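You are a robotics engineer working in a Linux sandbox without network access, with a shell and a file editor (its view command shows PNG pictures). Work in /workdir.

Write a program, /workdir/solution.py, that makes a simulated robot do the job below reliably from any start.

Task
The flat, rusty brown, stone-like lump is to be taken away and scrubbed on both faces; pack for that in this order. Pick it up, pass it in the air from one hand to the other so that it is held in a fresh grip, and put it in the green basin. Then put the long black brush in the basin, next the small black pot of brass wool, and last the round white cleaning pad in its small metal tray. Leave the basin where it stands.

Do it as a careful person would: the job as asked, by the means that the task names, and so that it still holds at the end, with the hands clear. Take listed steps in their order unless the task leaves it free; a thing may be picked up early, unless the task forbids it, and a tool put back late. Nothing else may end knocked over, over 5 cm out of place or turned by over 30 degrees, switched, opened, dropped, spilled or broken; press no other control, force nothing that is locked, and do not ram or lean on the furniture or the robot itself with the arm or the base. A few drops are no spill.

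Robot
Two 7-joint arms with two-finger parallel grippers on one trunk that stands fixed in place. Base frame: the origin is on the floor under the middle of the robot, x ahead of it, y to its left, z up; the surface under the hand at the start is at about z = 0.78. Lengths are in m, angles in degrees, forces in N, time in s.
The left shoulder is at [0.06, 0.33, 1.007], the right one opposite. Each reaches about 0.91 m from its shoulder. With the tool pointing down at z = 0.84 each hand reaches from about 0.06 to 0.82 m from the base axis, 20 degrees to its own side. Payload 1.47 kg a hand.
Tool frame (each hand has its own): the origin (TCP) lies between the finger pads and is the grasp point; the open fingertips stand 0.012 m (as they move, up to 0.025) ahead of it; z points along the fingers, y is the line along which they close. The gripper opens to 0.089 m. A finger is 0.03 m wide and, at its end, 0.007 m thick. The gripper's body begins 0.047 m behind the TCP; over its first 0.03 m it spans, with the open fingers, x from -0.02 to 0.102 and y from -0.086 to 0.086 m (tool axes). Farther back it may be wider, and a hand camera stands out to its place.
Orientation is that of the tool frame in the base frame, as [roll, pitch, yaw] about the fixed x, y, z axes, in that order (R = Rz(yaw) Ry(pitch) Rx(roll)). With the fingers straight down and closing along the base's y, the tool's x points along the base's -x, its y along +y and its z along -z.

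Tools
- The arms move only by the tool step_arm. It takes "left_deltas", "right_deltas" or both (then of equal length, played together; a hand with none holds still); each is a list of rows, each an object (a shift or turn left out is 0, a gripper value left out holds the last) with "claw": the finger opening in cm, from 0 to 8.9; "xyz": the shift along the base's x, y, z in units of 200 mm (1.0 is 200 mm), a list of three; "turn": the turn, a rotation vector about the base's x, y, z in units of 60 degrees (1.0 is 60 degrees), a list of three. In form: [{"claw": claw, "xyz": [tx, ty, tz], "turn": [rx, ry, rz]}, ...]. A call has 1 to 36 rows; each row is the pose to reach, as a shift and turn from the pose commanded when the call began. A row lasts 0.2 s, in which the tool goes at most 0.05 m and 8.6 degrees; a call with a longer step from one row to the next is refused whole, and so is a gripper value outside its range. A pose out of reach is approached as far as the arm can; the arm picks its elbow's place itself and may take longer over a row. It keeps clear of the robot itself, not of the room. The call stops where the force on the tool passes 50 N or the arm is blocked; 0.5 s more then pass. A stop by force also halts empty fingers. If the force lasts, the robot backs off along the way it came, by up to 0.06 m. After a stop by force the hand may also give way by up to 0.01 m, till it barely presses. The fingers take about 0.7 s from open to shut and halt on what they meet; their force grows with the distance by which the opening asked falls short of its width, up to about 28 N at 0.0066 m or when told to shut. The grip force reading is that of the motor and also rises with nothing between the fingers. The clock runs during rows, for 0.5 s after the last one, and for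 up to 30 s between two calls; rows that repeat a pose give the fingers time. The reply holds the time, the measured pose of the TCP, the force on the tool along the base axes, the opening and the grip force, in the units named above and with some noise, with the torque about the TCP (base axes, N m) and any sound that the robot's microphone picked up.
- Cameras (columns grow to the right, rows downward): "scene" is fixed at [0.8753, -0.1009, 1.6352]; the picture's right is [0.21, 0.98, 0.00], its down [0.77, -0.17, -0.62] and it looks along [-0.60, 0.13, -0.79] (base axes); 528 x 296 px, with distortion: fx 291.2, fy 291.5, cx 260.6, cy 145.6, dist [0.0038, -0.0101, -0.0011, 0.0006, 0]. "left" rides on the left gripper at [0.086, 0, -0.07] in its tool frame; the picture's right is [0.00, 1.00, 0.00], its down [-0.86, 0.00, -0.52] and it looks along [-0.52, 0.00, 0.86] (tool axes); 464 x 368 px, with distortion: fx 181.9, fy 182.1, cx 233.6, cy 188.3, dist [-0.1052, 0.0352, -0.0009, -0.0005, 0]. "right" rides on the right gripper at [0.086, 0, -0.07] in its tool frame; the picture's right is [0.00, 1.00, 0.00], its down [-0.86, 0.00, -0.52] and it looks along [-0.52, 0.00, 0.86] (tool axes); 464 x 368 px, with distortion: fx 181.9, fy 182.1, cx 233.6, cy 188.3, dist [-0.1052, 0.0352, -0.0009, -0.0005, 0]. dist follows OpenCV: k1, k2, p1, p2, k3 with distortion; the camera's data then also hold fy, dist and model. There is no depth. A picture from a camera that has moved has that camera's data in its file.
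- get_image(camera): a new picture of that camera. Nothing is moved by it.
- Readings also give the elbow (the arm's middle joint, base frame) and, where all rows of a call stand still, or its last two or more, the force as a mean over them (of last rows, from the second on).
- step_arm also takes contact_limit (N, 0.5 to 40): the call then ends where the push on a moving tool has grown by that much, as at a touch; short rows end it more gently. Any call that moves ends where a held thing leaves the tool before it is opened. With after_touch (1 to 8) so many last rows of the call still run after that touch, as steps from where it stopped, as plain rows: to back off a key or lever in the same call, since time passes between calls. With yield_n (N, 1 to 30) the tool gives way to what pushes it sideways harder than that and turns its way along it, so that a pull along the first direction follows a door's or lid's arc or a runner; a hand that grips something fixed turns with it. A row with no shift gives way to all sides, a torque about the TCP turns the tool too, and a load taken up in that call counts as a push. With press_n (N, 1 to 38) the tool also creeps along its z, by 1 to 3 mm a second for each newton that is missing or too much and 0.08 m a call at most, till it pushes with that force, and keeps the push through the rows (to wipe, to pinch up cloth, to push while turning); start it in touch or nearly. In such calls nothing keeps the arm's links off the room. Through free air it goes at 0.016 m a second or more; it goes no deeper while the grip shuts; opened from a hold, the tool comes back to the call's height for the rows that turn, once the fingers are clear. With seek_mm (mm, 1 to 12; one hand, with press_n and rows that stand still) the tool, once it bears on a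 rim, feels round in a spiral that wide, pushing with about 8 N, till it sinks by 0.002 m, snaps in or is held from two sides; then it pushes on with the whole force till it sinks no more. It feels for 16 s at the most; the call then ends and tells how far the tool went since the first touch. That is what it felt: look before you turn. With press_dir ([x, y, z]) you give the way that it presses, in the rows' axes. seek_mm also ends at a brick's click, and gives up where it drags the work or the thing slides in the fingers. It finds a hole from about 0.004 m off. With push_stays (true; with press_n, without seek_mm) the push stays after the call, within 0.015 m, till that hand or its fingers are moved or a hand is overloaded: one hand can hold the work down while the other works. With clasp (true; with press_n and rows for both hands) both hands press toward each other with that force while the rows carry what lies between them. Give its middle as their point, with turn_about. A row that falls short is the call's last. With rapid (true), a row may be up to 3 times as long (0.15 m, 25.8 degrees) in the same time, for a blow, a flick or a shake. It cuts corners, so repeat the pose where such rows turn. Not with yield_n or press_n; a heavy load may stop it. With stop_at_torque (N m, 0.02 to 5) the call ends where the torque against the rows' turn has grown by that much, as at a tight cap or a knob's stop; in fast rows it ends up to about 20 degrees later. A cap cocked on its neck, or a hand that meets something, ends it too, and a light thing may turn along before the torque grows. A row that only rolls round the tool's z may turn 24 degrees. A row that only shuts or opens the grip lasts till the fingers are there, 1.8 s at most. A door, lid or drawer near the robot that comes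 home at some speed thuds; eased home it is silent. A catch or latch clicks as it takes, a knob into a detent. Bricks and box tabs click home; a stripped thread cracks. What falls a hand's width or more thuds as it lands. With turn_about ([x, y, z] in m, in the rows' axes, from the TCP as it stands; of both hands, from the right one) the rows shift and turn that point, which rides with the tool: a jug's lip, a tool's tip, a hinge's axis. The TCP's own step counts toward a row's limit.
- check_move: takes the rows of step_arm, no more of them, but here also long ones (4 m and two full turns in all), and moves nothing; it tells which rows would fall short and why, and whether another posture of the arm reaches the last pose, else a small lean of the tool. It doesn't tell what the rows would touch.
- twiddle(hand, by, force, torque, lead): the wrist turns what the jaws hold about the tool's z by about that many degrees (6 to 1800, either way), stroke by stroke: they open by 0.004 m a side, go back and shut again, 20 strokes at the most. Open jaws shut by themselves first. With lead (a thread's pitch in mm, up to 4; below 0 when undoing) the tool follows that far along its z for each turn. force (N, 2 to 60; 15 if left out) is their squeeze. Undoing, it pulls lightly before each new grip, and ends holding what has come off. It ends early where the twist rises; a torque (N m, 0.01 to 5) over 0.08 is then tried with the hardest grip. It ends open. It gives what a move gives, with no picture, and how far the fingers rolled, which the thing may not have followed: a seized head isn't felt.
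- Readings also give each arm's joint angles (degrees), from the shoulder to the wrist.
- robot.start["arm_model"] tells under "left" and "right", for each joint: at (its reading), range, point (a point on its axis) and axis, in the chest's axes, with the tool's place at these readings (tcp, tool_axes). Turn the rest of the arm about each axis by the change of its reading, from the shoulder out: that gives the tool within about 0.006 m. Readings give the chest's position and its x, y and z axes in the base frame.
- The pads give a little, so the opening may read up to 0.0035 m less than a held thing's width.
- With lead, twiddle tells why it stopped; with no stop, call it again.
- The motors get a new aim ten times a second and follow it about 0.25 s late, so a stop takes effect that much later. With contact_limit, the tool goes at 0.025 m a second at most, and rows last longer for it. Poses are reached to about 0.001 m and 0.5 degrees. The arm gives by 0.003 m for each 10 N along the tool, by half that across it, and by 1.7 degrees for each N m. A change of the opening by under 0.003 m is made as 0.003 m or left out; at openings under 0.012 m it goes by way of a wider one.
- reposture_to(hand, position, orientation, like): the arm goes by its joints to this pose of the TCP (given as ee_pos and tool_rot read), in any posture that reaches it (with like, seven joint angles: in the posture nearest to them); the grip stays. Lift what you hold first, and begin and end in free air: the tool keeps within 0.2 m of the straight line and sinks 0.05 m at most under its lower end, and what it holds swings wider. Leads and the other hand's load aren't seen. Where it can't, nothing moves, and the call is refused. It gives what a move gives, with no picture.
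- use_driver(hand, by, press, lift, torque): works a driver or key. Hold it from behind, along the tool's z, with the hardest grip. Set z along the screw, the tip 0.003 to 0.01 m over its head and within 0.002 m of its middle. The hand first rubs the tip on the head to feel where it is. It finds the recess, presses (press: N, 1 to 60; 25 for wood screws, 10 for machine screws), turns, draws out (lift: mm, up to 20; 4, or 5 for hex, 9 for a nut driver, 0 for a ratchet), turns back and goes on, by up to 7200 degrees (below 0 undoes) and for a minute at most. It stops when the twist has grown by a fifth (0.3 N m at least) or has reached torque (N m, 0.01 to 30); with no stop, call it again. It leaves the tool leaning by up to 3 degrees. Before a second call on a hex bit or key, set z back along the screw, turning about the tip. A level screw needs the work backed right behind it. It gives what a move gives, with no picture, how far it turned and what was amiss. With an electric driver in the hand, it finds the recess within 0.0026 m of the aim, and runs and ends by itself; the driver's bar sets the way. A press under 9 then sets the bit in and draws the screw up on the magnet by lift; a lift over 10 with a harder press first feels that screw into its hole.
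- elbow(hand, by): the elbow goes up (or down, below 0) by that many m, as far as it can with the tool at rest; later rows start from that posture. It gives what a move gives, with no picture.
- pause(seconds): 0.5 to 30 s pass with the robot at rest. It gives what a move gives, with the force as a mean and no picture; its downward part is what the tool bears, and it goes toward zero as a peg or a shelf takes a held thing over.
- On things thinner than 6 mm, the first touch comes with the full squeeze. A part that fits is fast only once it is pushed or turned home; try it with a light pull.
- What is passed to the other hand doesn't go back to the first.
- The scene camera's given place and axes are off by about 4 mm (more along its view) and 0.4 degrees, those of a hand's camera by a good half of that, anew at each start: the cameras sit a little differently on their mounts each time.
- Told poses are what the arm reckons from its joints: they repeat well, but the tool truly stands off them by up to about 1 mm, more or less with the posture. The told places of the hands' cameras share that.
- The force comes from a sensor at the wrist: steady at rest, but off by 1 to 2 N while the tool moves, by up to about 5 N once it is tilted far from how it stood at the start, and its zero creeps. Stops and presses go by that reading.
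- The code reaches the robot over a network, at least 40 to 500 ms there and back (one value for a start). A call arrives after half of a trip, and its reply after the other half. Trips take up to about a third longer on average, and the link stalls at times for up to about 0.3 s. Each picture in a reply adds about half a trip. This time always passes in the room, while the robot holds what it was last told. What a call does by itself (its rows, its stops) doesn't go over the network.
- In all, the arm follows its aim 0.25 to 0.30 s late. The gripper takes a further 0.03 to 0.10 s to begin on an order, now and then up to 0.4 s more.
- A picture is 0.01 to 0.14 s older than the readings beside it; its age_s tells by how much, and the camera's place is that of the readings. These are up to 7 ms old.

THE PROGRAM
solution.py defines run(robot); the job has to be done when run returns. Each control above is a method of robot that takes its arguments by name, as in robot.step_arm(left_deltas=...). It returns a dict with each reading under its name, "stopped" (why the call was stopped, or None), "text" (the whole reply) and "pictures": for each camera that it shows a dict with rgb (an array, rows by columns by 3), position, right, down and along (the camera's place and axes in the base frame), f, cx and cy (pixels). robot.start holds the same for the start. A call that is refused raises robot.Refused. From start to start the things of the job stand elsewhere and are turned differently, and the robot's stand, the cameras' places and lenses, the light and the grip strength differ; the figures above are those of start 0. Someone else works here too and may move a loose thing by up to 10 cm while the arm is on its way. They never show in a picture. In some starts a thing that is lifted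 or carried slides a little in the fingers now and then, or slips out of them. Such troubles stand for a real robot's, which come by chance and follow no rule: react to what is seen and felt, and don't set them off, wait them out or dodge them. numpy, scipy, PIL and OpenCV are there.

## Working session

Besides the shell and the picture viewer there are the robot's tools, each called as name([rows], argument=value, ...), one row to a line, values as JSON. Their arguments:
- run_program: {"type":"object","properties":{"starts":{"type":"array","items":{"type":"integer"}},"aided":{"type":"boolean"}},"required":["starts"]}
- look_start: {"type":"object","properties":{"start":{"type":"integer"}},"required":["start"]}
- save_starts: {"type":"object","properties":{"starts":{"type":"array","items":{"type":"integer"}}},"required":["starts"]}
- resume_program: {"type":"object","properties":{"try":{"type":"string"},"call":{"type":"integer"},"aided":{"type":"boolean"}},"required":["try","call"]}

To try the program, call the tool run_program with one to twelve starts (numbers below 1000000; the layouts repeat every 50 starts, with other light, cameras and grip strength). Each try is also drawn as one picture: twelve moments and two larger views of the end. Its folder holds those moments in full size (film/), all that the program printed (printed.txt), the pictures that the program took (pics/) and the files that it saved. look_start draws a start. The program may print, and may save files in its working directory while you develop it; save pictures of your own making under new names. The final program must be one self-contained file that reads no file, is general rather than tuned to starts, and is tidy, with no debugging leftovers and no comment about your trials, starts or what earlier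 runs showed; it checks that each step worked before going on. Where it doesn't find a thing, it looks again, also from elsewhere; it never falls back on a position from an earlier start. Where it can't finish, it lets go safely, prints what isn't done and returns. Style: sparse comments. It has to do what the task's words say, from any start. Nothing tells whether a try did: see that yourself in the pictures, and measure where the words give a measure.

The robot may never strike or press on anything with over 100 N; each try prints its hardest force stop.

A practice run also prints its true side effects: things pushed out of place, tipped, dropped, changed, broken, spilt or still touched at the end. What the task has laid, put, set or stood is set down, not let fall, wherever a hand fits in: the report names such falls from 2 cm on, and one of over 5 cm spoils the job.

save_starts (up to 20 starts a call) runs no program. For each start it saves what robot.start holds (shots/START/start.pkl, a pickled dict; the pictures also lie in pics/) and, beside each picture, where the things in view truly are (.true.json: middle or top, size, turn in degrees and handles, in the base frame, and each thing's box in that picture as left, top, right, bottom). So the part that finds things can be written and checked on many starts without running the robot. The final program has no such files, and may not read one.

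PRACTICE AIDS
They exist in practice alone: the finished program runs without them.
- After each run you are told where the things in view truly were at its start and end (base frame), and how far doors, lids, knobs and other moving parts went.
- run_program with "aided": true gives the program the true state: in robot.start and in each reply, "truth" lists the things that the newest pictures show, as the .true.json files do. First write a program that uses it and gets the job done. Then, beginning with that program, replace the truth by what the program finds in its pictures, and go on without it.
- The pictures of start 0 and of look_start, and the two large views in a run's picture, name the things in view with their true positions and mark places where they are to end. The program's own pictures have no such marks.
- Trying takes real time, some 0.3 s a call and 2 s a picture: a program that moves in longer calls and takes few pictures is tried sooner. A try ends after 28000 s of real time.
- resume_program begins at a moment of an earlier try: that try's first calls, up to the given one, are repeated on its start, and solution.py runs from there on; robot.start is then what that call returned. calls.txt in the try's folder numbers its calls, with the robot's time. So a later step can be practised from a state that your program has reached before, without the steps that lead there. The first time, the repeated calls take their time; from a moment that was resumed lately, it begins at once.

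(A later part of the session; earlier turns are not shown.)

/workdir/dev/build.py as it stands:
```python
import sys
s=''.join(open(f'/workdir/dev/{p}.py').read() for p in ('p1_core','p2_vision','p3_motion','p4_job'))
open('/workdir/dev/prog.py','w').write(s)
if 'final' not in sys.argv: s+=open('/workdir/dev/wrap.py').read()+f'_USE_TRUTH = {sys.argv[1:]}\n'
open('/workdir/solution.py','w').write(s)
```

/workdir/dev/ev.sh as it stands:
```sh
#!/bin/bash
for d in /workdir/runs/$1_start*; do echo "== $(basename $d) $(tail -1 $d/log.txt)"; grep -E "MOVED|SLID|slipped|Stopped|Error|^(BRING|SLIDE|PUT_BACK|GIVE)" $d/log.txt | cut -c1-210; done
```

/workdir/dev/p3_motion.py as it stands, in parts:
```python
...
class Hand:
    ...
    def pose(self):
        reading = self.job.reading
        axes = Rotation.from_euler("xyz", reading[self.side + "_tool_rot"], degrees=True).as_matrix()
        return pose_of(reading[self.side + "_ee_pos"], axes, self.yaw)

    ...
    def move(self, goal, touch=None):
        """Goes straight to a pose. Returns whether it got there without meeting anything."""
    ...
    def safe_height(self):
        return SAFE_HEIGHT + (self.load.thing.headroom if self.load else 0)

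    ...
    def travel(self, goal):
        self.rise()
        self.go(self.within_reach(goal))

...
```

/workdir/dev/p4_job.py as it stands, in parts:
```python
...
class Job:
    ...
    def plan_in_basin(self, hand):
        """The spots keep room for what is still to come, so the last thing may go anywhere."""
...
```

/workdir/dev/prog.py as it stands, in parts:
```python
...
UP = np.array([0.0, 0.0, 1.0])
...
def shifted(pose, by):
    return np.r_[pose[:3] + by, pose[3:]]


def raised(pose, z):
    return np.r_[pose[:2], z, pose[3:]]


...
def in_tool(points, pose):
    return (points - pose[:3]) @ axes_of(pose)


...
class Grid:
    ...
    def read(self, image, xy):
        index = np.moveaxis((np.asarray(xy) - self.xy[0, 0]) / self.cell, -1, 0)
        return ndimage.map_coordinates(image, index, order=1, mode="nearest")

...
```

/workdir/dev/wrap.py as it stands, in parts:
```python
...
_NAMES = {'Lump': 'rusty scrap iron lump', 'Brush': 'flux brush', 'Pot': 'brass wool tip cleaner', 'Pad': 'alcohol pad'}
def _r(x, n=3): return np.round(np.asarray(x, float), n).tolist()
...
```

```bash
cd /workdir; grep -n -E "\[0, -48, 0\] T|\[-?0.0, -48.0, -?0.0\] T" runs/051_start{548,550,494}/log.txt | sed -E 's/ q \[[^]]*\]//' | cut -c1-200; cat > solution.py <<'E'
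import numpy as np
from scipy.spatial.transform import Rotation
LIMIT = 13
def eased(count):
    rows = np.arange(1, int(np.ceil(count)) + 4)
    steps = np.minimum(np.minimum(rows / 2, (rows[::-1] - 0.5) / 2.5), 1)
    return np.r_[np.cumsum(steps) / steps.sum(), 1]
def show(robot, r):
    T = {t["name"]: t for t in r.get("truth", []) if "centre" in t}
    if "rusty scrap iron lump" not in T or "basin" not in T:
        T = {t["name"]: t for t in robot.get_image(camera="scene").get("truth", []) if "centre" in t}
    ax = Rotation.from_euler("xyz", r["left_tool_rot"], degrees=True).as_matrix()
    t = T["rusty scrap iron lump"]
    print(r["time"], r["left_ee_pos"][2], r["left_contact_force"][2], r["left_gripper_width"], r["left_gripper_force"], (r.get("stopped") or "")[11:50],
          "IN", np.round((np.array(t["centre"]) - r["left_ee_pos"]) @ ax * 1000), t["tilt"], t["yaw"], T["basin"]["centre"][1])
    return t["tilt"] > 5
def run(robot):
    r = robot.start
    z0 = r["left_ee_pos"][2]
    for k in range(14):
        r = robot.step_arm(left_deltas=[{"xyz": [0, 0, -0.057 * s / 0.2]} for s in eased(19)], contact_limit=LIMIT)
        if not show(robot, r): break
        d = z0 - r["left_ee_pos"][2]
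        r = robot.step_arm(left_deltas=[{"xyz": [0, 0, d * s / 0.2]} for s in eased(3)])
E
cp solution.py dev/diag4.py
```

```text
runs/051_start548/log.txt:48:  [38 91s] l [0.343, 0.079, 0.866] [0.0, -48.0, 0.0] T err [-0.6, -0.2, -0.7] 0.4 w 0.0237 F [-0.1, -0.5, -8.9] IN [-1.0, -0.0, 16.0] tilt 42 yaw -146 
runs/051_start548/log.txt:49:  [39 96s] l [0.343, 0.079, 0.809] [0.0, -48.0, 0.0] T err [0.2, 0.0, 10.5] 0.5 w 0.0237 F [0.0, -0.6, -7.2] IN [-1.0, 0.0, 15.0] tilt 42 yaw -147 stopped in row 21 (left 
runs/051_start550/log.txt:47:  [37 83s] l [0.343, 0.078, 0.867] [0.0, -48.0, 0.0] T err [-0.7, -0.3, 0.5] 0.2 w 0.0238 F [0.4, -0.8, -8.2] IN [-1.0, -0.0, 15.0] tilt 42 yaw -148 
runs/051_start550/log.txt:48:  [38 88s] l [0.343, 0.078, 0.81] [0.0, -48.0, 0.0] T err [0.5, 0.6, 8.9] 0.2 w 0.0238 F [-0.5, -0.1, -7.1] IN [-1.0, 0.0, 14.0] tilt 42 yaw -148 stopped in row 22 (left h
runs/051_start494/log.txt:49:  [37 87s] l [0.387, 0.077, 0.867] [0.0, -48.0, 0.0] T err [-0.5, 0.5, -0.2] 0.3 w 0.0235 F [-0.2, 0.0, -8.7] IN [1.0, 1.0, 21.0] tilt 42 yaw 34 
runs/051_start494/log.txt:50:  [38 91s] l [0.387, 0.077, 0.81] [0.0, -48.0, 0.0] T err [0.7, 0.4, 14.7] 0.3 w 0.0235 F [0.3, 0.4, -6.2] IN [1.0, -0.0, 22.0] tilt 41 yaw 34 stopped in row 19 (left hand
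```

resume_program(try="051_start1013", call=38, aided=true)

```text
start 1013: the program ran to its end; ended at 111 s after 1 calls; force stops 0; side effects: iron lump is still touched; picture: runs/052_start1013/film.png
truly, at the start (base frame, m): rusty scrap iron lump middle [0.394, -0.311, 0.792], turned -145.0 degrees; basin top [0.34, 0.13, 0.784], turned 90.0 degrees; flux brush middle [0.657, -0.11, 0.789], turned -174.0 degrees; brass wool tip cleaner middle [0.54, 0.13, 0.795], turned 90.0 degrees; alcohol pad middle [0.636, 0.128, 0.787], turned 9.0 degrees; basin middle [0.34, 0.13, 0.833], turned 90.0 degrees; insulating tape middle [0.5, -0.165, 0.789], turned 90.0 degrees; lid middle [0.52, -0.07, 0.798], turned 90.0 degrees; tube neck board middle [0.535, -0.281, 0.789], turned 90.0 degrees; rosin tin middle [0.52, -0.07, 0.79], turned 90.0 degrees; soldering iron middle [0.573, 0.23, 0.825], turned -180.0 degrees
truly, at the end (base frame, m): rusty scrap iron lump middle [0.346, 0.039, 0.797], turned 12.0 degrees; basin top [0.346, 0.115, 0.784], turned 88.0 degrees; flux brush middle [0.657, -0.11, 0.789], turned -174.0 degrees; brass wool tip cleaner middle [0.54, 0.13, 0.795], turned 90.0 degrees; alcohol pad middle [0.636, 0.128, 0.787], turned 9.0 degrees; basin middle [0.346, 0.115, 0.833], turned 88.0 degrees; solder reel middle [0.566, 0.028, 0.794], turned 70.0 degrees; lid middle [0.52, -0.07, 0.798], turned 90.0 degrees; rosin tin middle [0.52, -0.07, 0.79], turned 90.0 degrees; soldering iron stand middle [0.58, 0.23, 0.807], turned 90.0 degrees; insulating tape middle [0.5, -0.165, 0.789], turned 90.0 degrees; soldering iron middle [0.573, 0.23, 0.825], turned -180.0 degrees; cross screwdriver middle [0.23, -0.45,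 0.795], turned 90.0 degrees; capacitor discharger middle [0.677, -0.019, 0.787], turned 102.0 degrees; soldering station middle [0.544, 0.38, 0.83], turned 90.0 degrees; anode cap middle [0.545, -0.445, 0.787], turned 90.0 degrees
110.9 0.8186 -0.2 0.0179 27.2 row 22 (left hand): the force on the to IN [ 8. 11. 45.] 3 12.0 0.115
```

```bash
cd /workdir; cp dev/final_v2.py solution.py; cat runs/052_start1013/printed.txt
```

```text
110.9 0.8186 -0.2 0.0179 27.2 row 22 (left hand): the force on the to IN [ 8. 11. 45.] 3 12.0 0.115
```

```bash
cd /workdir; sed 's/^LIMIT = 13/LIMIT = 5/' dev/diag4.py > solution.py
```

```text
(no output)
```

resume_program(try="051_start1013", call=38, aided=true)

```text
start 1013: the program ran to its end; ended at 186 s after 23 calls; force stops 0; side effects: none; picture: runs/053_start1013/film.png
truly, at the start (base frame, m): rusty scrap iron lump middle [0.394, -0.311, 0.792], turned -145.0 degrees; basin top [0.34, 0.13, 0.784], turned 90.0 degrees; flux brush middle [0.657, -0.11, 0.789], turned -174.0 degrees; brass wool tip cleaner middle [0.54, 0.13, 0.795], turned 90.0 degrees; alcohol pad middle [0.636, 0.128, 0.787], turned 9.0 degrees; basin middle [0.34, 0.13, 0.833], turned 90.0 degrees; insulating tape middle [0.5, -0.165, 0.789], turned 90.0 degrees; lid middle [0.52, -0.07, 0.798], turned 90.0 degrees; tube neck board middle [0.535, -0.281, 0.789], turned 90.0 degrees; rosin tin middle [0.52, -0.07, 0.79], turned 90.0 degrees; soldering iron middle [0.573, 0.23, 0.825], turned -180.0 degrees
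truly, at the end (base frame, m): rusty scrap iron lump middle [0.345, 0.009, 0.796], turned 20.0 degrees; basin top [0.334, 0.086, 0.784], turned 92.0 degrees; flux brush middle [0.657, -0.11, 0.789], turned -174.0 degrees; brass wool tip cleaner middle [0.54, 0.13, 0.795], turned 90.0 degrees; alcohol pad middle [0.636, 0.128, 0.787], turned 9.0 degrees; basin middle [0.334, 0.086, 0.833], turned 92.0 degrees; solder reel middle [0.566, 0.028, 0.794], turned 70.0 degrees; lid middle [0.52, -0.07, 0.798], turned 90.0 degrees; rosin tin middle [0.52, -0.07, 0.79], turned 90.0 degrees; soldering iron stand middle [0.58, 0.23, 0.807], turned 90.0 degrees; insulating tape middle [0.5, -0.165, 0.789], turned 90.0 degrees; soldering iron middle [0.573, 0.23, 0.825], turned -180.0 degrees; cross screwdriver middle [0.23, -0.45, 0.795], turned 90.0 degrees; capacitor discharger middle [0.677, -0.019, 0.787], turned 102.0 degrees; soldering station middle [0.544, 0.38, 0.83], turned 90.0 degrees; anode cap middle [0.545, -0.445, 0.787], turned 90.0 degrees
110.3 0.8224 -6.8 0.0237 27.6 row 19 (left hand): the force on the to IN [-1. -0. 18.] 42 33.0 0.13
117.2 0.8225 -7.3 0.0237 27.0 row 18 (left hand): the force on the to IN [-0. -0. 18.] 42 33.0 0.13
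124.0 0.8224 -7.2 0.0237 26.3 row 18 (left hand): the force on the to IN [-0. -0. 18.] 42 33.0 0.13
131.0 0.8225 -7.3 0.0237 27.4 row 18 (left hand): the force on the to IN [-1. -1. 18.] 42 33.0 0.13
137.8 0.8226 -7.2 0.0237 27.1 row 18 (left hand): the force on the to IN [-1. -1. 18.] 42 33.0 0.13
144.7 0.8225 -7.3 0.0237 27.0 row 18 (left hand): the force on the to IN [-0. -0. 18.] 42 33.0 0.13
151.5 0.8226 -7.4 0.0237 27.0 row 18 (left hand): the force on the to IN [-0. -1. 18.] 42 33.0 0.13
158.4 0.8227 -7.1 0.0237 26.9 row 18 (left hand): the force on the to IN [ 0. -1. 18.] 42 33.0 0.13
165.2 0.8225 -7.0 0.0237 26.9 row 18 (left hand): the force on the to IN [-1. -1. 18.] 42 33.0 0.13
172.0 0.8226 -7.6 0.0237 27.0 row 18 (left hand): the force on the to IN [-1. -0. 18.] 42 33.0 0.13
178.8 0.8223 -7.3 0.0237 26.9 row 18 (left hand): the force on the to IN [-0. -0. 18.] 42 33.0 0.13
186.2 0.808 0.2 0.0 22.1  IN [ 8. 37. 59.] 0 20.0 0.086
```

```bash
cd /workdir; python - <<'E'
s=open('dev/diag4.py').read()
s=s.replace('''    for k in range(14):
''','''    for k in range(4):
        r = robot.step_arm(left_deltas=[{"xyz": [0, 0, -0.036 * s / 0.2]} for s in eased(12)], contact_limit=LIMIT)
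        if not show(robot, r): return
        d = z0 - r["left_ee_pos"][2]
        r = robot.step_arm(left_deltas=[{"xyz": [0, 0, d * s / 0.2]} for s in eased(3)])
    for k in range(10):
''')
open('solution.py','w').write(s)
E
```

```text
(no output)
```

resume_program(try="051_start1013", call=38, aided=true)

```text
start 1013: the program ran to its end; ended at 200 s after 27 calls; force stops 0; side effects: none; picture: runs/054_start1013/film.png
truly, at the start (base frame, m): rusty scrap iron lump middle [0.394, -0.311, 0.792], turned -145.0 degrees; basin top [0.34, 0.13, 0.784], turned 90.0 degrees; flux brush middle [0.657, -0.11, 0.789], turned -174.0 degrees; brass wool tip cleaner middle [0.54, 0.13, 0.795], turned 90.0 degrees; alcohol pad middle [0.636, 0.128, 0.787], turned 9.0 degrees; basin middle [0.34, 0.13, 0.833], turned 90.0 degrees; insulating tape middle [0.5, -0.165, 0.789], turned 90.0 degrees; lid middle [0.52, -0.07, 0.798], turned 90.0 degrees; tube neck board middle [0.535, -0.281, 0.789], turned 90.0 degrees; rosin tin middle [0.52, -0.07, 0.79], turned 90.0 degrees; soldering iron middle [0.573, 0.23, 0.825], turned -180.0 degrees
truly, at the end (base frame, m): rusty scrap iron lump middle [0.343, 0.019, 0.796], turned 21.0 degrees; basin top [0.337, 0.097, 0.784], turned 90.0 degrees; flux brush middle [0.657, -0.11, 0.789], turned -174.0 degrees; brass wool tip cleaner middle [0.54, 0.13, 0.795], turned 90.0 degrees; alcohol pad middle [0.636, 0.128, 0.787], turned 9.0 degrees; basin middle [0.337, 0.097, 0.833], turned 90.0 degrees; solder reel middle [0.566, 0.028, 0.794], turned 70.0 degrees; lid middle [0.52, -0.07, 0.798], turned 90.0 degrees; rosin tin middle [0.52, -0.07, 0.79], turned 90.0 degrees; soldering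 iron stand middle [0.58, 0.23, 0.807], turned 90.0 degrees; insulating tape middle [0.5, -0.165, 0.789], turned 90.0 degrees; soldering iron middle [0.573, 0.23, 0.825], turned -180.0 degrees; cross screwdriver middle [0.23, -0.45, 0.795], turned 90.0 degrees; capacitor discharger middle [0.677, -0.019, 0.787], turned 102.0 degrees; soldering station middle [0.544, 0.38, 0.83], turned 90.0 degrees; anode cap middle [0.545, -0.445, 0.787], turned 90.0 degrees
109.8 0.8297 -8.4 0.0237 27.6  IN [-1.  0. 18.] 42 33.0 0.13
116.2 0.8303 -8.5 0.0237 26.5  IN [-0. -0. 18.] 42 33.0 0.13
122.6 0.8299 -8.6 0.0237 26.3  IN [-0.  0. 18.] 42 33.0 0.13
129.0 0.8299 -8.4 0.0237 26.8  IN [ 0.  0. 18.] 42 33.0 0.13
136.1 0.8222 -6.9 0.0237 26.8 row 19 (left hand): the force on the to IN [-0. -0. 18.] 41 33.0 0.13
143.1 0.8222 -6.7 0.0237 27.0 row 20 (left hand): the force on the to IN [-0. -0. 18.] 41 33.0 0.13
150.2 0.8222 -6.5 0.0237 26.8 row 19 (left hand): the force on the to IN [-1.  0. 18.] 41 33.0 0.13
157.2 0.8221 -6.6 0.0237 26.9 row 19 (left hand): the force on the to IN [-1.  0. 18.] 41 33.0 0.13
164.3 0.8222 -6.8 0.0237 26.7 row 19 (left hand): the force on the to IN [-0. -0. 18.] 41 33.0 0.13
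171.4 0.8218 -7.0 0.0237 27.0 row 19 (left hand): the force on the to IN [-0.  0. 18.] 41 33.0 0.13
178.7 0.8222 -6.9 0.0237 26.7 row 20 (left hand): the force on the to IN [-0. -0. 18.] 41 33.0 0.13
185.9 0.8223 -7.1 0.0237 26.8 row 19 (left hand): the force on the to IN [-0. -0. 18.] 41 33.0 0.13
192.9 0.8222 -7.0 0.0237 27.0 row 19 (left hand): the force on the to IN [-1. -0. 18.] 41 33.0 0.13
200.2 0.8071 0.2 0.0 21.9  IN [ 6. 31. 51.] 0 21.0 0.097
```

```bash
cd /workdir; cp dev/final_v2.py solution.py; cat runs/053_start1013/printed.txt; echo; cat runs/054_start1013/printed.txt
```

```text
110.3 0.8224 -6.8 0.0237 27.6 row 19 (left hand): the force on the to IN [-1. -0. 18.] 42 33.0 0.13
117.2 0.8225 -7.3 0.0237 27.0 row 18 (left hand): the force on the to IN [-0. -0. 18.] 42 33.0 0.13
124.0 0.8224 -7.2 0.0237 26.3 row 18 (left hand): the force on the to IN [-0. -0. 18.] 42 33.0 0.13
131.0 0.8225 -7.3 0.0237 27.4 row 18 (left hand): the force on the to IN [-1. -1. 18.] 42 33.0 0.13
137.8 0.8226 -7.2 0.0237 27.1 row 18 (left hand): the force on the to IN [-1. -1. 18.] 42 33.0 0.13
144.7 0.8225 -7.3 0.0237 27.0 row 18 (left hand): the force on the to IN [-0. -0. 18.] 42 33.0 0.13
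151.5 0.8226 -7.4 0.0237 27.0 row 18 (left hand): the force on the to IN [-0. -1. 18.] 42 33.0 0.13
158.4 0.8227 -7.1 0.0237 26.9 row 18 (left hand): the force on the to IN [ 0. -1. 18.] 42 33.0 0.13
165.2 0.8225 -7.0 0.0237 26.9 row 18 (left hand): the force on the to IN [-1. -1. 18.] 42 33.0 0.13
172.0 0.8226 -7.6 0.0237 27.0 row 18 (left hand): the force on the to IN [-1. -0. 18.] 42 33.0 0.13
178.8 0.8223 -7.3 0.0237 26.9 row 18 (left hand): the force on the to IN [-0. -0. 18.] 42 33.0 0.13
186.2 0.808 0.2 0.0 22.1  IN [ 8. 37. 59.] 0 20.0 0.086

109.8 0.8297 -8.4 0.0237 27.6  IN [-1.  0. 18.] 42 33.0 0.13
116.2 0.8303 -8.5 0.0237 26.5  IN [-0. -0. 18.] 42 33.0 0.13
122.6 0.8299 -8.6 0.0237 26.3  IN [-0.  0. 18.] 42 33.0 0.13
129.0 0.8299 -8.4 0.0237 26.8  IN [ 0.  0. 18.] 42 33.0 0.13
136.1 0.8222 -6.9 0.0237 26.8 row 19 (left hand): the force on the to IN [-0. -0. 18.] 41 33.0 0.13
143.1 0.8222 -6.7 0.0237 27.0 row 20 (left hand): the force on the to IN [-0. -0. 18.] 41 33.0 0.13
150.2 0.8222 -6.5 0.0237 26.8 row 19 (left hand): the force on the to IN [-1.  0. 18.] 41 33.0 0.13
157.2 0.8221 -6.6 0.0237 26.9 row 19 (left hand): the force on the to IN [-1.  0. 18.] 41 33.0 0.13
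164.3 0.8222 -6.8 0.0237 26.7 row 19 (left hand): the force on the to IN [-0. -0. 18.] 41 33.0 0.13
171.4 0.8218 -7.0 0.0237 27.0 row 19 (left hand): the force on the to IN [-0.  0. 18.] 41 33.0 0.13
178.7 0.8222 -6.9 0.0237 26.7 row 20 (left hand): the force on the to IN [-0. -0. 18.] 41 33.0 0.13
185.9 0.8223 -7.1 0.0237 26.8 row 19 (left hand): the force on the to IN [-0. -0. 18.] 41 33.0 0.13
192.9 0.8222 -7.0 0.0237 27.0 row 19 (left hand): the force on the to IN [-1. -0. 18.] 41 33.0 0.13
200.2 0.8071 0.2 0.0 21.9  IN [ 6. 31. 51.] 0 21.0 0.097
```

```bash
cd /workdir/dev; cat > cyc.py <<'E'

def _cycles(self, hand):
    place = self.plan_in_basin(hand)
    hand.travel(raised(place.pose, hand.safe_height()))
    top = shifted(place.pose, 0.045 * UP)
    hand.move(top, 14)
    def state():
        t = _LAST['now'].get(_NAMES['Lump'])
        return t and _r(in_tool(np.array(t['centre']), hand.pose) * 1000, 0)
    first, phase, k, last = state(), '', 0, None
    try:
        for k in range(30):
            phase = 'down'; hand.move(shifted(place.pose, -0.012 * UP), 13); last = state()
            phase = 'up'; hand.move(top); last = state()
        print('cycles all kept', first, last, self.reading['left_gripper_force'])
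    except Dropped:
        print('cycles DROP at', k, phase, 'z', _r(hand.pose[2]), first, last, self.reading['time'])
    raise KeyboardInterrupt
Job.put_in_basin = _cycles
_run0 = _run
def _run(robot):
    try: _run0(robot)
    except KeyboardInterrupt: pass
E
python build.py; cat cyc.py >> ../solution.py
```

```text
(no output)
```

run_program(starts=[547,548,549,550,494,551,552,553,554,555], aided=true)

```text
start 547: the program ran to its end; ended at 283 s after 95 calls; force stops 0; side effects: iron lump is still touched; picture: runs/055_start547/film.png
truly, at the start (base frame, m): rusty scrap iron lump middle [0.264, -0.119, 0.792], turned -59.0 degrees; basin top [0.34, 0.18, 0.784], turned 90.0 degrees; flux brush middle [0.62, 0.035, 0.789], turned 94.0 degrees; brass wool tip cleaner middle [0.54, 0.18, 0.795], turned 90.0 degrees; alcohol pad middle [0.625, 0.19, 0.787], turned 90.0 degrees; basin middle [0.34, 0.18, 0.833], turned 90.0 degrees; lid middle [0.52, -0.02, 0.798], turned 90.0 degrees; insulating tape middle [0.5, -0.115, 0.789], turned 90.0 degrees; soldering iron middle [0.573, 0.28, 0.825], turned -180.0 degrees; solder reel middle [0.566, 0.078, 0.794], turned 70.0 degrees; tube neck board middle [0.535, -0.231, 0.789], turned 90.0 degrees; soldering station middle [0.544, 0.43, 0.83], turned 90.0 degrees
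truly, at the end (base frame, m): rusty scrap iron lump middle [0.343, 0.117, 0.856], turned -147.0 degrees; basin top [0.34, 0.18, 0.784], turned 90.0 degrees; flux brush middle [0.62, 0.035, 0.789], turned 94.0 degrees; brass wool tip cleaner middle [0.54, 0.18, 0.795], turned 90.0 degrees; alcohol pad middle [0.625, 0.19, 0.787], turned 90.0 degrees; basin middle [0.34, 0.18, 0.833], turned 90.0 degrees; solder reel middle [0.566, 0.078, 0.794], turned 70.0 degrees; lid middle [0.52, -0.02, 0.798], turned 90.0 degrees; rosin tin middle [0.52, -0.02, 0.79], turned 90.0 degrees; soldering iron stand middle [0.58, 0.28, 0.807], turned 90.0 degrees; soldering iron middle [0.573, 0.28, 0.825], turned -180.0 degrees; insulating tape middle [0.5, -0.115, 0.789], turned 90.0 degrees; cross screwdriver middle [0.23, -0.4, 0.795], turned 90.0 degrees; capacitor discharger middle [0.677, 0.031, 0.787], turned 102.0 degrees; soldering station middle [0.544, 0.43, 0.83], turned 90.0 degrees; soldering station switch middle [0.611, 0.394, 0.814], turned to -12.0 degrees (shut -12.0, open 12.0)
truly, parts that move: temperature dial turns from 0 (shut) to 270 (open) degrees: 0 at the start, 0 to 0 on the way, 0 at the end; soldering station switch turns from -12 (shut) to 12 (open) degrees: -12 at the start, -12 to -12 on the way, -12 at the end
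cycles all kept [-1.0, 0.0, 14.0] [-1.0, 0.0, 14.0] 28.4
cpu 2 s pics 7 calls 95

start 548: the program ran to its end; ended at 179 s after 70 calls; force stops 0; side effects: none; picture: runs/055_start548/film.png
truly, at the start (base frame, m): rusty scrap iron lump middle [0.268, -0.237, 0.792], turned 5.0 degrees; basin top [0.34, 0.13, 0.784], turned 90.0 degrees; flux brush middle [0.62, -0.015, 0.789], turned 94.0 degrees; brass wool tip cleaner middle [0.54, 0.13, 0.795], turned 90.0 degrees; alcohol pad middle [0.657, 0.125, 0.787], turned 129.0 degrees; insulating tape middle [0.5, -0.165, 0.789], turned 90.0 degrees; lid middle [0.52, -0.07, 0.798], turned 90.0 degrees; basin middle [0.34, 0.13, 0.833], turned 90.0 degrees; rosin tin middle [0.52, -0.07, 0.79], turned 90.0 degrees; tube neck board middle [0.535, -0.281, 0.789], turned 90.0 degrees; solder reel middle [0.566, 0.027, 0.794], turned 70.0 degrees; soldering iron middle [0.573, 0.23, 0.825], turned -180.0 degrees; thick cable offcut middle [0.678, -0.142, 0.784]; soldering iron stand middle [0.58, 0.23, 0.807], turned 90.0 degrees; soldering station middle [0.544, 0.38, 0.83], turned 90.0 degrees
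truly, at the end (base frame, m): rusty scrap iron lump middle [0.342, 0.021, 0.796], turned -155.0 degrees; flux brush middle [0.62, -0.015, 0.789], turned 94.0 degrees; brass wool tip cleaner middle [0.54, 0.13, 0.795], turned 90.0 degrees; alcohol pad middle [0.657, 0.125, 0.787], turned 129.0 degrees; basin middle [0.341, 0.094, 0.833], turned 88.0 degrees; solder reel middle [0.566, 0.027, 0.794], turned 70.0 degrees; lid middle [0.52, -0.07, 0.798], turned 90.0 degrees; rosin tin middle [0.52, -0.07, 0.79], turned 90.0 degrees; soldering iron stand middle [0.58, 0.23, 0.807], turned 90.0 degrees; insulating tape middle [0.5, -0.165, 0.789], turned 90.0 degrees; soldering iron middle [0.573, 0.23, 0.825], turned -180.0 degrees; cross screwdriver middle [0.23, -0.45, 0.795], turned 90.0 degrees; capacitor discharger middle [0.677, -0.019, 0.787], turned 102.0 degrees; soldering station middle [0.544, 0.38, 0.83], turned 90.0 degrees; soldering station switch middle [0.611, 0.344, 0.814], turned to -12.0 degrees (shut -12.0, open 12.0); anode cap middle [0.545, -0.445, 0.787], turned 90.0 degrees
truly, parts that move: temperature dial turns from 0 (shut) to 270 (open) degrees: 0 at the start, 0 to 0 on the way, 0 at the end; soldering station switch turns from -12 (shut) to 12 (open) degrees: -12 at the start, -12 to -12 on the way, -12 at the end
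the rusty lump slipped from the right hand; fetching it again
cycles DROP at 8 down z 0.825 [-1.0, -1.0, 13.0] [-1.0, 0.0, 13.0] 179.0
cpu 4 s pics 10 calls 70

start 549: the program ran to its end; ended at 306 s after 96 calls; force stops 0; side effects: iron lump is still touched; picture: runs/055_start549/film.png
truly, at the start (base frame, m): rusty scrap iron lump middle [0.381, -0.123, 0.792], turned -142.0 degrees; basin top [0.39, 0.13, 0.784], turned 90.0 degrees; flux brush middle [0.67, -0.015, 0.789], turned 94.0 degrees; brass wool tip cleaner middle [0.59, 0.13, 0.795], turned 90.0 degrees; alcohol pad middle [0.702, 0.123, 0.787], turned 86.0 degrees; basin middle [0.39, 0.13, 0.833], turned 90.0 degrees; soldering station middle [0.594, 0.38, 0.83], turned 90.0 degrees; soldering iron middle [0.623, 0.23, 0.825], turned -180.0 degrees; soldering iron stand middle [0.63, 0.23, 0.807], turned 90.0 degrees; soldering station switch middle [0.661, 0.344, 0.814], turned to -12.0 degrees (shut -12.0, open 12.0); lid middle [0.57, -0.07, 0.798], turned 90.0 degrees; insulating tape middle [0.55, -0.165, 0.789], turned 90.0 degrees; temperature dial middle [0.669, 0.398, 0.813], turned to 0.0 degrees (shut 0.0, open 270.0); rosin tin middle [0.57, -0.07, 0.79], turned 90.0 degrees; solder reel middle [0.616, 0.027, 0.794], turned 70.0 degrees; tube neck board middle [0.585, -0.281, 0.789], turned 90.0 degrees
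truly, at the end (base frame, m): rusty scrap iron lump middle [0.392, 0.066, 0.856], turned -146.0 degrees; flux brush middle [0.67, -0.015, 0.789], turned 94.0 degrees; brass wool tip cleaner middle [0.59, 0.13, 0.795], turned 90.0 degrees; alcohol pad middle [0.702, 0.123, 0.787], turned 86.0 degrees; basin middle [0.39, 0.13, 0.833], turned 90.0 degrees; solder reel middle [0.616, 0.027, 0.794], turned 70.0 degrees; lid middle [0.57, -0.07, 0.798], turned 90.0 degrees; rosin tin middle [0.57, -0.07, 0.79], turned 90.0 degrees; soldering iron stand middle [0.63, 0.23, 0.807], turned 90.0 degrees; insulating tape middle [0.55, -0.165, 0.789], turned 90.0 degrees; soldering iron middle [0.623, 0.23, 0.825], turned -180.0 degrees; cross screwdriver middle [0.28, -0.45, 0.795], turned 90.0 degrees; capacitor discharger middle [0.727, -0.019, 0.787], turned 102.0 degrees; soldering station middle [0.594, 0.38, 0.83], turned 90.0 degrees; soldering station switch middle [0.661, 0.344, 0.814], turned to -12.0 degrees (shut -12.0, open 12.0); tube neck board middle [0.585, -0.281, 0.789], turned 90.0 degrees
truly, parts that move: soldering station switch turns from -12 (shut) to 12 (open) degrees: -12 at the start, -12 to -12 on the way, -12 at the end; temperature dial turns from 0 (shut) to 270 (open) degrees: 0 at the start, 0 to 0 on the way, 0 at the end
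cycles all kept [0.0, -1.0, 14.0] [-1.0, -1.0, 13.0] 21.5
cpu 2 s pics 7 calls 96

start 550: the program ran to its end; ended at 279 s after 95 calls; force stops 0; side effects: iron lump is still touched; picture: runs/055_start550/film.png
truly, at the start (base frame, m): rusty scrap iron lump middle [0.309, -0.211, 0.792], turned -61.0 degrees; basin top [0.34, 0.13, 0.784], turned 90.0 degrees; flux brush middle [0.62, -0.015, 0.789], turned 94.0 degrees; brass wool tip cleaner middle [0.54, 0.13, 0.795], turned 90.0 degrees; alcohol pad middle [0.616, 0.123, 0.787], turned 86.0 degrees; basin middle [0.34, 0.13, 0.833], turned 90.0 degrees; soldering station middle [0.544, 0.38, 0.83], turned 90.0 degrees; soldering iron middle [0.573, 0.23, 0.825], turned -180.0 degrees; soldering iron stand middle [0.58, 0.23, 0.807], turned 90.0 degrees; soldering station switch middle [0.611, 0.344, 0.814], turned to -12.0 degrees (shut -12.0, open 12.0); lid middle [0.52, -0.07, 0.798], turned 90.0 degrees; insulating tape middle [0.5, -0.165, 0.789], turned 90.0 degrees; temperature dial middle [0.619, 0.398, 0.813], turned to 0.0 degrees (shut 0.0, open 270.0); rosin tin middle [0.52, -0.07, 0.79], turned 90.0 degrees; solder reel middle [0.566, 0.027, 0.794], turned 70.0 degrees; tube neck board middle [0.535, -0.281, 0.789], turned 90.0 degrees
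truly, at the end (base frame, m): rusty scrap iron lump middle [0.342, 0.069, 0.857], turned -147.0 degrees; basin top [0.34, 0.13, 0.784], turned 90.0 degrees; flux brush middle [0.62, -0.015, 0.789], turned 94.0 degrees; brass wool tip cleaner middle [0.54, 0.13, 0.795], turned 90.0 degrees; alcohol pad middle [0.616, 0.123, 0.787], turned 86.0 degrees; basin middle [0.34, 0.13, 0.833], turned 90.0 degrees; solder reel middle [0.566, 0.027, 0.794], turned 70.0 degrees; lid middle [0.52, -0.07, 0.798], turned 90.0 degrees; rosin tin middle [0.52, -0.07, 0.79], turned 90.0 degrees; soldering iron stand middle [0.58, 0.23, 0.807], turned 90.0 degrees; soldering iron middle [0.573, 0.23, 0.825], turned -180.0 degrees; insulating tape middle [0.5, -0.165, 0.789], turned 90.0 degrees; cross screwdriver middle [0.23, -0.45, 0.795], turned 90.0 degrees; capacitor discharger middle [0.677, -0.019, 0.787], turned 102.0 degrees; soldering station middle [0.544, 0.38, 0.83], turned 90.0 degrees; soldering station switch middle [0.611, 0.344, 0.814], turned to -12.0 degrees (shut -12.0, open 12.0)
truly, parts that move: soldering station switch turns from -12 (shut) to 12 (open) degrees: -12 at the start, -12 to -12 on the way, -12 at the end; temperature dial turns from 0 (shut) to 270 (open) degrees: 0 at the start, 0 to 0 on the way, 0 at the end
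cycles all kept [-1.0, 0.0, 12.0] [-1.0, -0.0, 12.0] 28.0
cpu 3 s pics 7 calls 95

start 494: the program ran to its end; ended at 270 s after 96 calls; force stops 0; side effects: none; picture: runs/055_start494/film.png
truly, at the start (base frame, m): rusty scrap iron lump middle [0.425, -0.091, 0.792], turned 86.0 degrees; basin top [0.39, 0.13, 0.784], turned 90.0 degrees; flux brush middle [0.67, -0.015, 0.789], turned 94.0 degrees; brass wool tip cleaner middle [0.655, 0.139, 0.795], turned 23.0 degrees; alcohol pad middle [0.914, 0.135, 0.787], turned -3.0 degrees; basin middle [0.39, 0.13, 0.833], turned 90.0 degrees; insulating tape middle [0.55, -0.165, 0.789], turned 90.0 degrees; lid middle [0.57, -0.07, 0.798], turned 90.0 degrees; rosin tin middle [0.57, -0.07, 0.79], turned 90.0 degrees; soldering station middle [0.594, 0.38, 0.83], turned 90.0 degrees; soldering iron middle [0.623, 0.23, 0.825], turned -180.0 degrees
truly, at the end (base frame, m): rusty scrap iron lump middle [0.393, 0.021, 0.796], turned 15.0 degrees; basin top [0.396, 0.099, 0.784], turned 85.0 degrees; flux brush middle [0.67, -0.015, 0.789], turned 94.0 degrees; brass wool tip cleaner middle [0.655, 0.139, 0.795], turned 23.0 degrees; alcohol pad middle [0.914, 0.135, 0.787], turned -3.0 degrees; basin middle [0.396, 0.099, 0.833], turned 85.0 degrees; solder reel middle [0.616, 0.027, 0.794], turned 70.0 degrees; lid middle [0.57, -0.07, 0.798], turned 90.0 degrees; rosin tin middle [0.57, -0.07, 0.79], turned 90.0 degrees; insulating tape middle [0.55, -0.165, 0.789], turned 90.0 degrees; soldering iron stand middle [0.63, 0.23, 0.807], turned 90.0 degrees; soldering iron middle [0.623, 0.23, 0.825], turned -180.0 degrees; cross screwdriver middle [0.28, -0.45, 0.795], turned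 90.0 degrees; capacitor discharger middle [0.727, -0.019, 0.787], turned 102.0 degrees; soldering station middle [0.594, 0.38, 0.83], turned 90.0 degrees; soldering station switch middle [0.661, 0.344, 0.814], turned to -12.0 degrees (shut -12.0, open 12.0)
truly, parts that move: soldering station switch turns from -12 (shut) to 12 (open) degrees: -12 at the start, -12 to -12 on the way, -12 at the end
cycles DROP at 29 up z 0.859 [1.0, -0.0, 22.0] [6.0, 15.0, 52.0] 270.0
cpu 2 s pics 7 calls 96

start 551: the program ran to its end; ended at 106 s after 45 calls; force stops 0; side effects: basin was pushed out of place; picture: runs/055_start551/film.png
truly, at the start (base frame, m): rusty scrap iron lump middle [0.38, -0.234, 0.792], turned -173.0 degrees; basin top [0.34, 0.13, 0.784], turned 90.0 degrees; flux brush middle [0.62, -0.015, 0.789], turned 94.0 degrees; brass wool tip cleaner middle [0.54, 0.13, 0.795], turned 90.0 degrees; alcohol pad middle [0.649, 0.125, 0.787], turned -25.0 degrees; insulating tape middle [0.5, -0.165, 0.789], turned 90.0 degrees; lid middle [0.52, -0.07, 0.798], turned 90.0 degrees; basin middle [0.34, 0.13, 0.833], turned 90.0 degrees; rosin tin middle [0.52, -0.07, 0.79], turned 90.0 degrees; tube neck board middle [0.535, -0.281, 0.789], turned 90.0 degrees; solder reel middle [0.566, 0.028, 0.794], turned 70.0 degrees; soldering iron middle [0.573, 0.23, 0.825], turned -180.0 degrees; thick cable offcut middle [0.678, -0.142, 0.784]; soldering iron stand middle [0.58, 0.23, 0.807], turned 90.0 degrees; soldering station middle [0.544, 0.38, 0.83], turned 90.0 degrees
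truly, at the end (base frame, m): rusty scrap iron lump middle [0.344, 0.004, 0.796], turned 9.0 degrees; basin top [0.345, 0.078, 0.784], turned 83.0 degrees; flux brush middle [0.62, -0.015, 0.789], turned 94.0 degrees; brass wool tip cleaner middle [0.54, 0.13, 0.795], turned 90.0 degrees; alcohol pad middle [0.649, 0.125, 0.787], turned -25.0 degrees; basin middle [0.345, 0.078, 0.833], turned 83.0 degrees; solder reel middle [0.566, 0.028, 0.794], turned 70.0 degrees; lid middle [0.52, -0.07, 0.798], turned 90.0 degrees; rosin tin middle [0.52, -0.07, 0.79], turned 90.0 degrees; soldering iron stand middle [0.58, 0.23, 0.807], turned 90.0 degrees; insulating tape middle [0.5, -0.165, 0.789], turned 90.0 degrees; soldering iron middle [0.573, 0.23, 0.825], turned -180.0 degrees; cross screwdriver middle [0.23, -0.45, 0.795], turned 90.0 degrees; capacitor discharger middle [0.677, -0.019, 0.787], turned 102.0 degrees; soldering station middle [0.544, 0.38, 0.83], turned 90.0 degrees; soldering station switch middle [0.611, 0.344, 0.814], turned to -12.0 degrees (shut -12.0, open 12.0)
truly, parts that move: temperature dial turns from 0 (shut) to 270 (open) degrees: 0 at the start, 0 to 0 on the way, 0 at the end; soldering station switch turns from -12 (shut) to 12 (open) degrees: -12 at the start, -12 to -12 on the way, -12 at the end
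cycles DROP at 0 down z 0.827 [-1.0, -0.0, 15.0] None 105.6
cpu 3 s pics 10 calls 45

start 552: the program ran to its end; ended at 313 s after 111 calls; force stops 0; side effects: iron lump is still touched; picture: runs/055_start552/film.png
truly, at the start (base frame, m): rusty scrap iron lump middle [0.29, -0.208, 0.792], turned 68.0 degrees; basin top [0.34, 0.13, 0.784], turned 90.0 degrees; flux brush middle [0.62, -0.015, 0.789], turned 94.0 degrees; brass wool tip cleaner middle [0.54, 0.13, 0.795], turned 90.0 degrees; alcohol pad middle [0.64, 0.127, 0.787], turned 41.0 degrees; basin middle [0.34, 0.13, 0.833], turned 90.0 degrees; soldering iron middle [0.573, 0.23, 0.825], turned -180.0 degrees; soldering station middle [0.544, 0.38, 0.83], turned 90.0 degrees; soldering iron stand middle [0.58, 0.23, 0.807], turned 90.0 degrees; solder reel middle [0.566, 0.027, 0.794], turned 70.0 degrees; insulating tape middle [0.5, -0.165, 0.789], turned 90.0 degrees; lid middle [0.52, -0.07, 0.798], turned 90.0 degrees; soldering station switch middle [0.611, 0.344, 0.814], turned to -12.0 degrees (shut -12.0, open 12.0); rosin tin middle [0.52, -0.07, 0.79], turned 90.0 degrees
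truly, at the end (base frame, m): rusty scrap iron lump middle [0.338, 0.066, 0.855], turned 32.0 degrees; basin top [0.34, 0.13, 0.784], turned 90.0 degrees; flux brush middle [0.62, -0.015, 0.789], turned 94.0 degrees; brass wool tip cleaner middle [0.54, 0.13, 0.795], turned 90.0 degrees; alcohol pad middle [0.64, 0.127, 0.787], turned 41.0 degrees; basin middle [0.34, 0.13, 0.833], turned 90.0 degrees; solder reel middle [0.566, 0.027, 0.794], turned 70.0 degrees; lid middle [0.52, -0.07, 0.798], turned 90.0 degrees; rosin tin middle [0.52, -0.07, 0.79], turned 90.0 degrees; soldering iron stand middle [0.58, 0.23, 0.807], turned 90.0 degrees; soldering iron middle [0.573, 0.23, 0.825], turned -180.0 degrees; insulating tape middle [0.5, -0.165, 0.789], turned 90.0 degrees; cross screwdriver middle [0.23, -0.45, 0.795], turned 90.0 degrees; soldering station middle [0.544, 0.38, 0.83], turned 90.0 degrees; capacitor discharger middle [0.677, -0.019, 0.787], turned 102.0 degrees; soldering station switch middle [0.611, 0.344, 0.814], turned to -12.0 degrees (shut -12.0, open 12.0)
truly, parts that move: soldering station switch turns from -12 (shut) to 12 (open) degrees: -12 at the start, -12 to -12 on the way, -12 at the end; temperature dial turns from 0 (shut) to 270 (open) degrees: 0 at the start, 0 to 0 on the way, 0 at the end
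the rusty lump slipped from the right hand; fetching it again
cycles all kept [1.0, 1.0, 18.0] [1.0, 0.0, 18.0] 27.7
cpu 3 s pics 10 calls 111

start 553: the program ran to its end; ended at 313 s after 96 calls; force stops 0; side effects: iron lump is still touched; picture: runs/055_start553/film.png
truly, at the start (base frame, m): rusty scrap iron lump middle [0.295, -0.236, 0.792], turned 25.0 degrees; basin top [0.34, 0.13, 0.784], turned 90.0 degrees; flux brush middle [0.62, -0.015, 0.789], turned 94.0 degrees; brass wool tip cleaner middle [0.54, 0.13, 0.795], turned 90.0 degrees; alcohol pad middle [0.642, 0.141, 0.787], turned -15.0 degrees; basin middle [0.34, 0.13, 0.833], turned 90.0 degrees; soldering iron middle [0.573, 0.23, 0.825], turned -180.0 degrees; insulating tape middle [0.5, -0.165, 0.789], turned 90.0 degrees; lid middle [0.52, -0.07, 0.798], turned 90.0 degrees; soldering station middle [0.544, 0.38, 0.83], turned 90.0 degrees; solder reel middle [0.566, 0.028, 0.794], turned 70.0 degrees; soldering iron stand middle [0.58, 0.23, 0.807], turned 90.0 degrees; rosin tin middle [0.52, -0.07, 0.79], turned 90.0 degrees; tube neck board middle [0.535, -0.281, 0.789], turned 90.0 degrees
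truly, at the end (base frame, m): rusty scrap iron lump middle [0.343, 0.068, 0.858], turned -146.0 degrees; basin top [0.34, 0.13, 0.784], turned 90.0 degrees; flux brush middle [0.62, -0.015, 0.789], turned 94.0 degrees; brass wool tip cleaner middle [0.54, 0.13, 0.795], turned 90.0 degrees; alcohol pad middle [0.642, 0.141, 0.787], turned -15.0 degrees; basin middle [0.34, 0.13, 0.833], turned 90.0 degrees; solder reel middle [0.566, 0.028, 0.794], turned 70.0 degrees; lid middle [0.52, -0.07, 0.798], turned 90.0 degrees; rosin tin middle [0.52, -0.07, 0.79], turned 90.0 degrees; soldering iron stand middle [0.58, 0.23, 0.807], turned 90.0 degrees; insulating tape middle [0.5, -0.165, 0.789], turned 90.0 degrees; soldering iron middle [0.573, 0.23, 0.825], turned -180.0 degrees; cross screwdriver middle [0.23, -0.45, 0.795], turned 90.0 degrees; capacitor discharger middle [0.677, -0.019, 0.787], turned 102.0 degrees; soldering station middle [0.544, 0.38, 0.83], turned 90.0 degrees; soldering station switch middle [0.611, 0.344, 0.814], turned to -12.0 degrees (shut -12.0, open 12.0)
truly, parts that move: temperature dial turns from 0 (shut) to 270 (open) degrees: 0 at the start, 0 to 0 on the way, 0 at the end; soldering station switch turns from -12 (shut) to 12 (open) degrees: -12 at the start, -12 to -12 on the way, -12 at the end
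cycles all kept [-1.0, -0.0, 11.0] [-1.0, -0.0, 11.0] 28.2
cpu 3 s pics 7 calls 96

start 554: the program ran to its end; ended at 298 s after 96 calls; force stops 0; side effects: iron lump is still touched; picture: runs/055_start554/film.png
truly, at the start (base frame, m): rusty scrap iron lump middle [0.366, -0.123, 0.792], turned -6.0 degrees; basin top [0.34, 0.13, 0.784], turned 90.0 degrees; flux brush middle [0.836, 0.127, 0.789], turned 64.0 degrees; brass wool tip cleaner middle [0.54, 0.13, 0.795], turned 90.0 degrees; alcohol pad middle [0.66, 0.107, 0.787], turned -145.0 degrees; basin middle [0.34, 0.13, 0.833], turned 90.0 degrees; insulating tape middle [0.5, -0.165, 0.789], turned 90.0 degrees; lid middle [0.52, -0.07, 0.798], turned 90.0 degrees; rosin tin middle [0.52, -0.07, 0.79], turned 90.0 degrees; soldering iron middle [0.573, 0.23, 0.825], turned -180.0 degrees; tube neck board middle [0.535, -0.281, 0.789], turned 90.0 degrees; soldering station middle [0.544, 0.38, 0.83], turned 90.0 degrees
truly, at the end (base frame, m): rusty scrap iron lump middle [0.343, 0.067, 0.856], turned -146.0 degrees; basin top [0.34, 0.13, 0.784], turned 90.0 degrees; flux brush middle [0.836, 0.127, 0.789], turned 64.0 degrees; brass wool tip cleaner middle [0.54, 0.13, 0.795], turned 90.0 degrees; alcohol pad middle [0.66, 0.107, 0.787], turned -145.0 degrees; basin middle [0.34, 0.13, 0.833], turned 90.0 degrees; solder reel middle [0.566, 0.027, 0.794], turned 70.0 degrees; lid middle [0.52, -0.07, 0.798], turned 90.0 degrees; rosin tin middle [0.52, -0.07, 0.79], turned 90.0 degrees; soldering iron stand middle [0.58, 0.23, 0.807], turned 90.0 degrees; soldering iron middle [0.573, 0.23, 0.825], turned -180.0 degrees; insulating tape middle [0.5, -0.165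, 0.789], turned 90.0 degrees; cross screwdriver middle [0.23, -0.45, 0.795], turned 90.0 degrees; capacitor discharger middle [0.677, -0.019, 0.787], turned 102.0 degrees; soldering station middle [0.544, 0.38, 0.83], turned 90.0 degrees; anode cap middle [0.545, -0.445, 0.787], turned 90.0 degrees
truly, parts that move: temperature dial turns from 0 (shut) to 270 (open) degrees: 0 at the start, 0 to 0 on the way, 0 at the end
cycles all kept [-3.0, 0.0, 14.0] [-2.0, -0.0, 14.0] 25.6
cpu 2 s pics 7 calls 96

start 555: the program ran to its end; ended at 278 s after 95 calls; force stops 0; side effects: iron lump is still touched; picture: runs/055_start555/film.png
truly, at the start (base frame, m): rusty scrap iron lump middle [0.337, -0.314, 0.792], turned 149.0 degrees; basin top [0.34, 0.13, 0.784], turned 90.0 degrees; flux brush middle [0.333, -0.141, 0.789], turned -171.0 degrees; brass wool tip cleaner middle [0.54, 0.13, 0.795], turned 90.0 degrees; alcohol pad middle [0.655, 0.133, 0.787], turned -164.0 degrees; insulating tape middle [0.5, -0.165, 0.789], turned 90.0 degrees; basin middle [0.34, 0.13, 0.833], turned 90.0 degrees; lid middle [0.52, -0.07, 0.798], turned 90.0 degrees; rosin tin middle [0.52, -0.07, 0.79], turned 90.0 degrees; tube neck board middle [0.535, -0.281, 0.789], turned 90.0 degrees; solder reel middle [0.566, 0.028, 0.794], turned 70.0 degrees; soldering iron middle [0.573, 0.23, 0.825], turned -180.0 degrees; soldering station middle [0.544, 0.38, 0.83], turned 90.0 degrees; soldering iron stand middle [0.58, 0.23, 0.807], turned 90.0 degrees; thick cable offcut middle [0.678, -0.142, 0.784]
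truly, at the end (base frame, m): rusty scrap iron lump middle [0.334, 0.066, 0.856], turned 33.0 degrees; basin top [0.34, 0.13, 0.784], turned 90.0 degrees; flux brush middle [0.333, -0.141, 0.789], turned -171.0 degrees; brass wool tip cleaner middle [0.54, 0.13, 0.795], turned 90.0 degrees; alcohol pad middle [0.655, 0.133, 0.787], turned -164.0 degrees; basin middle [0.34, 0.13, 0.833], turned 90.0 degrees; solder reel middle [0.566, 0.028, 0.794], turned 70.0 degrees; lid middle [0.52, -0.07, 0.798], turned 90.0 degrees; rosin tin middle [0.52, -0.07, 0.79], turned 90.0 degrees; soldering iron stand middle [0.58, 0.23, 0.807], turned 90.0 degrees; insulating tape middle [0.5, -0.165, 0.789], turned 90.0 degrees; soldering iron middle [0.573, 0.23, 0.825], turned -180.0 degrees; cross screwdriver middle [0.23, -0.45, 0.795], turned 90.0 degrees; soldering station middle [0.544, 0.38, 0.83], turned 90.0 degrees; capacitor discharger middle [0.677, -0.019, 0.787], turned 102.0 degrees; soldering station switch middle [0.611, 0.344, 0.814], turned to -12.0 degrees (shut -12.0, open 12.0)
truly, parts that move: temperature dial turns from 0 (shut) to 270 (open) degrees: 0 at the start, 0 to 0 on the way, 0 at the end; soldering station switch turns from -12 (shut) to 12 (open) degrees: -12 at the start, -12 to -12 on the way, -12 at the end
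cycles all kept [1.0, 0.0, 15.0] [1.0, -0.0, 15.0] 27.5
cpu 2 s pics 7 calls 95
```

```bash
cd /workdir; cp dev/final_v2.py solution.py; cd dev; ./ev.sh 055
```

```text
== 055_start494 cpu 2 s pics 7 calls 96
  SLID call 33 t 73-75 left rusty lump [1.0, -0.0, 16.0] -> [1.0, 0.0, 22.0] tilt 15 -> 14 z 0.961 w 0.0235 
  MOVED call 94 basin [0.39, 0.126, 0.833] -> [0.393, 0.106, 0.833] d 0.020 yaw 90.0 -> 87.0 tilt 0
  MOVED call 96 basin [0.393, 0.106, 0.833] -> [0.396, 0.099, 0.833] d 0.008 yaw 86.0 -> 85.0 tilt 0
  SLID call 96 t 269-270 left rusty lump [6.0, 15.0, 52.0] -> [8.0, -11.0, 82.0] tilt 0 -> 0 z 0.796 w 0.0 stopped in row 4 (left hand): the held thing left the tool; the commanded pose is now the 
== 055_start547 cpu 2 s pics 7 calls 95
== 055_start548 cpu 4 s pics 10 calls 70
the rusty lump slipped from the right hand; fetching it again
  MOVED call 70 basin [0.34, 0.13, 0.833] -> [0.341, 0.094, 0.833] d 0.036 yaw 90.0 -> 88.0 tilt 0
== 055_start549 cpu 2 s pics 7 calls 96
== 055_start550 cpu 3 s pics 7 calls 95
== 055_start551 cpu 3 s pics 10 calls 45
  MOVED call 11 rusty scrap iron lump [0.38, -0.234, 0.792] -> [0.31, -0.194, 0.792] d 0.081 yaw -173.0 -> -180.0 tilt 0
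  MOVED call 45 basin [0.34, 0.13, 0.833] -> [0.345, 0.078, 0.833] d 0.052 yaw 90.0 -> 83.0 tilt 0
== 055_start552 cpu 3 s pics 10 calls 111
the rusty lump slipped from the right hand; fetching it again
  SLID call 35 t 75-80 right rusty lump [2.0, 1.0, 8.0] -> [2.0, 0.0, 11.0] tilt 0 -> 20 z 0.939 w 0.0806 
== 055_start553 cpu 3 s pics 7 calls 96
== 055_start554 cpu 2 s pics 7 calls 96
== 055_start555 cpu 2 s pics 7 calls 95
  MOVED call 11 neck board wire [0.698, -0.363, 0.834] -> [0.699, -0.356, 0.832] d 0.007 yaw None -> None tilt None
```

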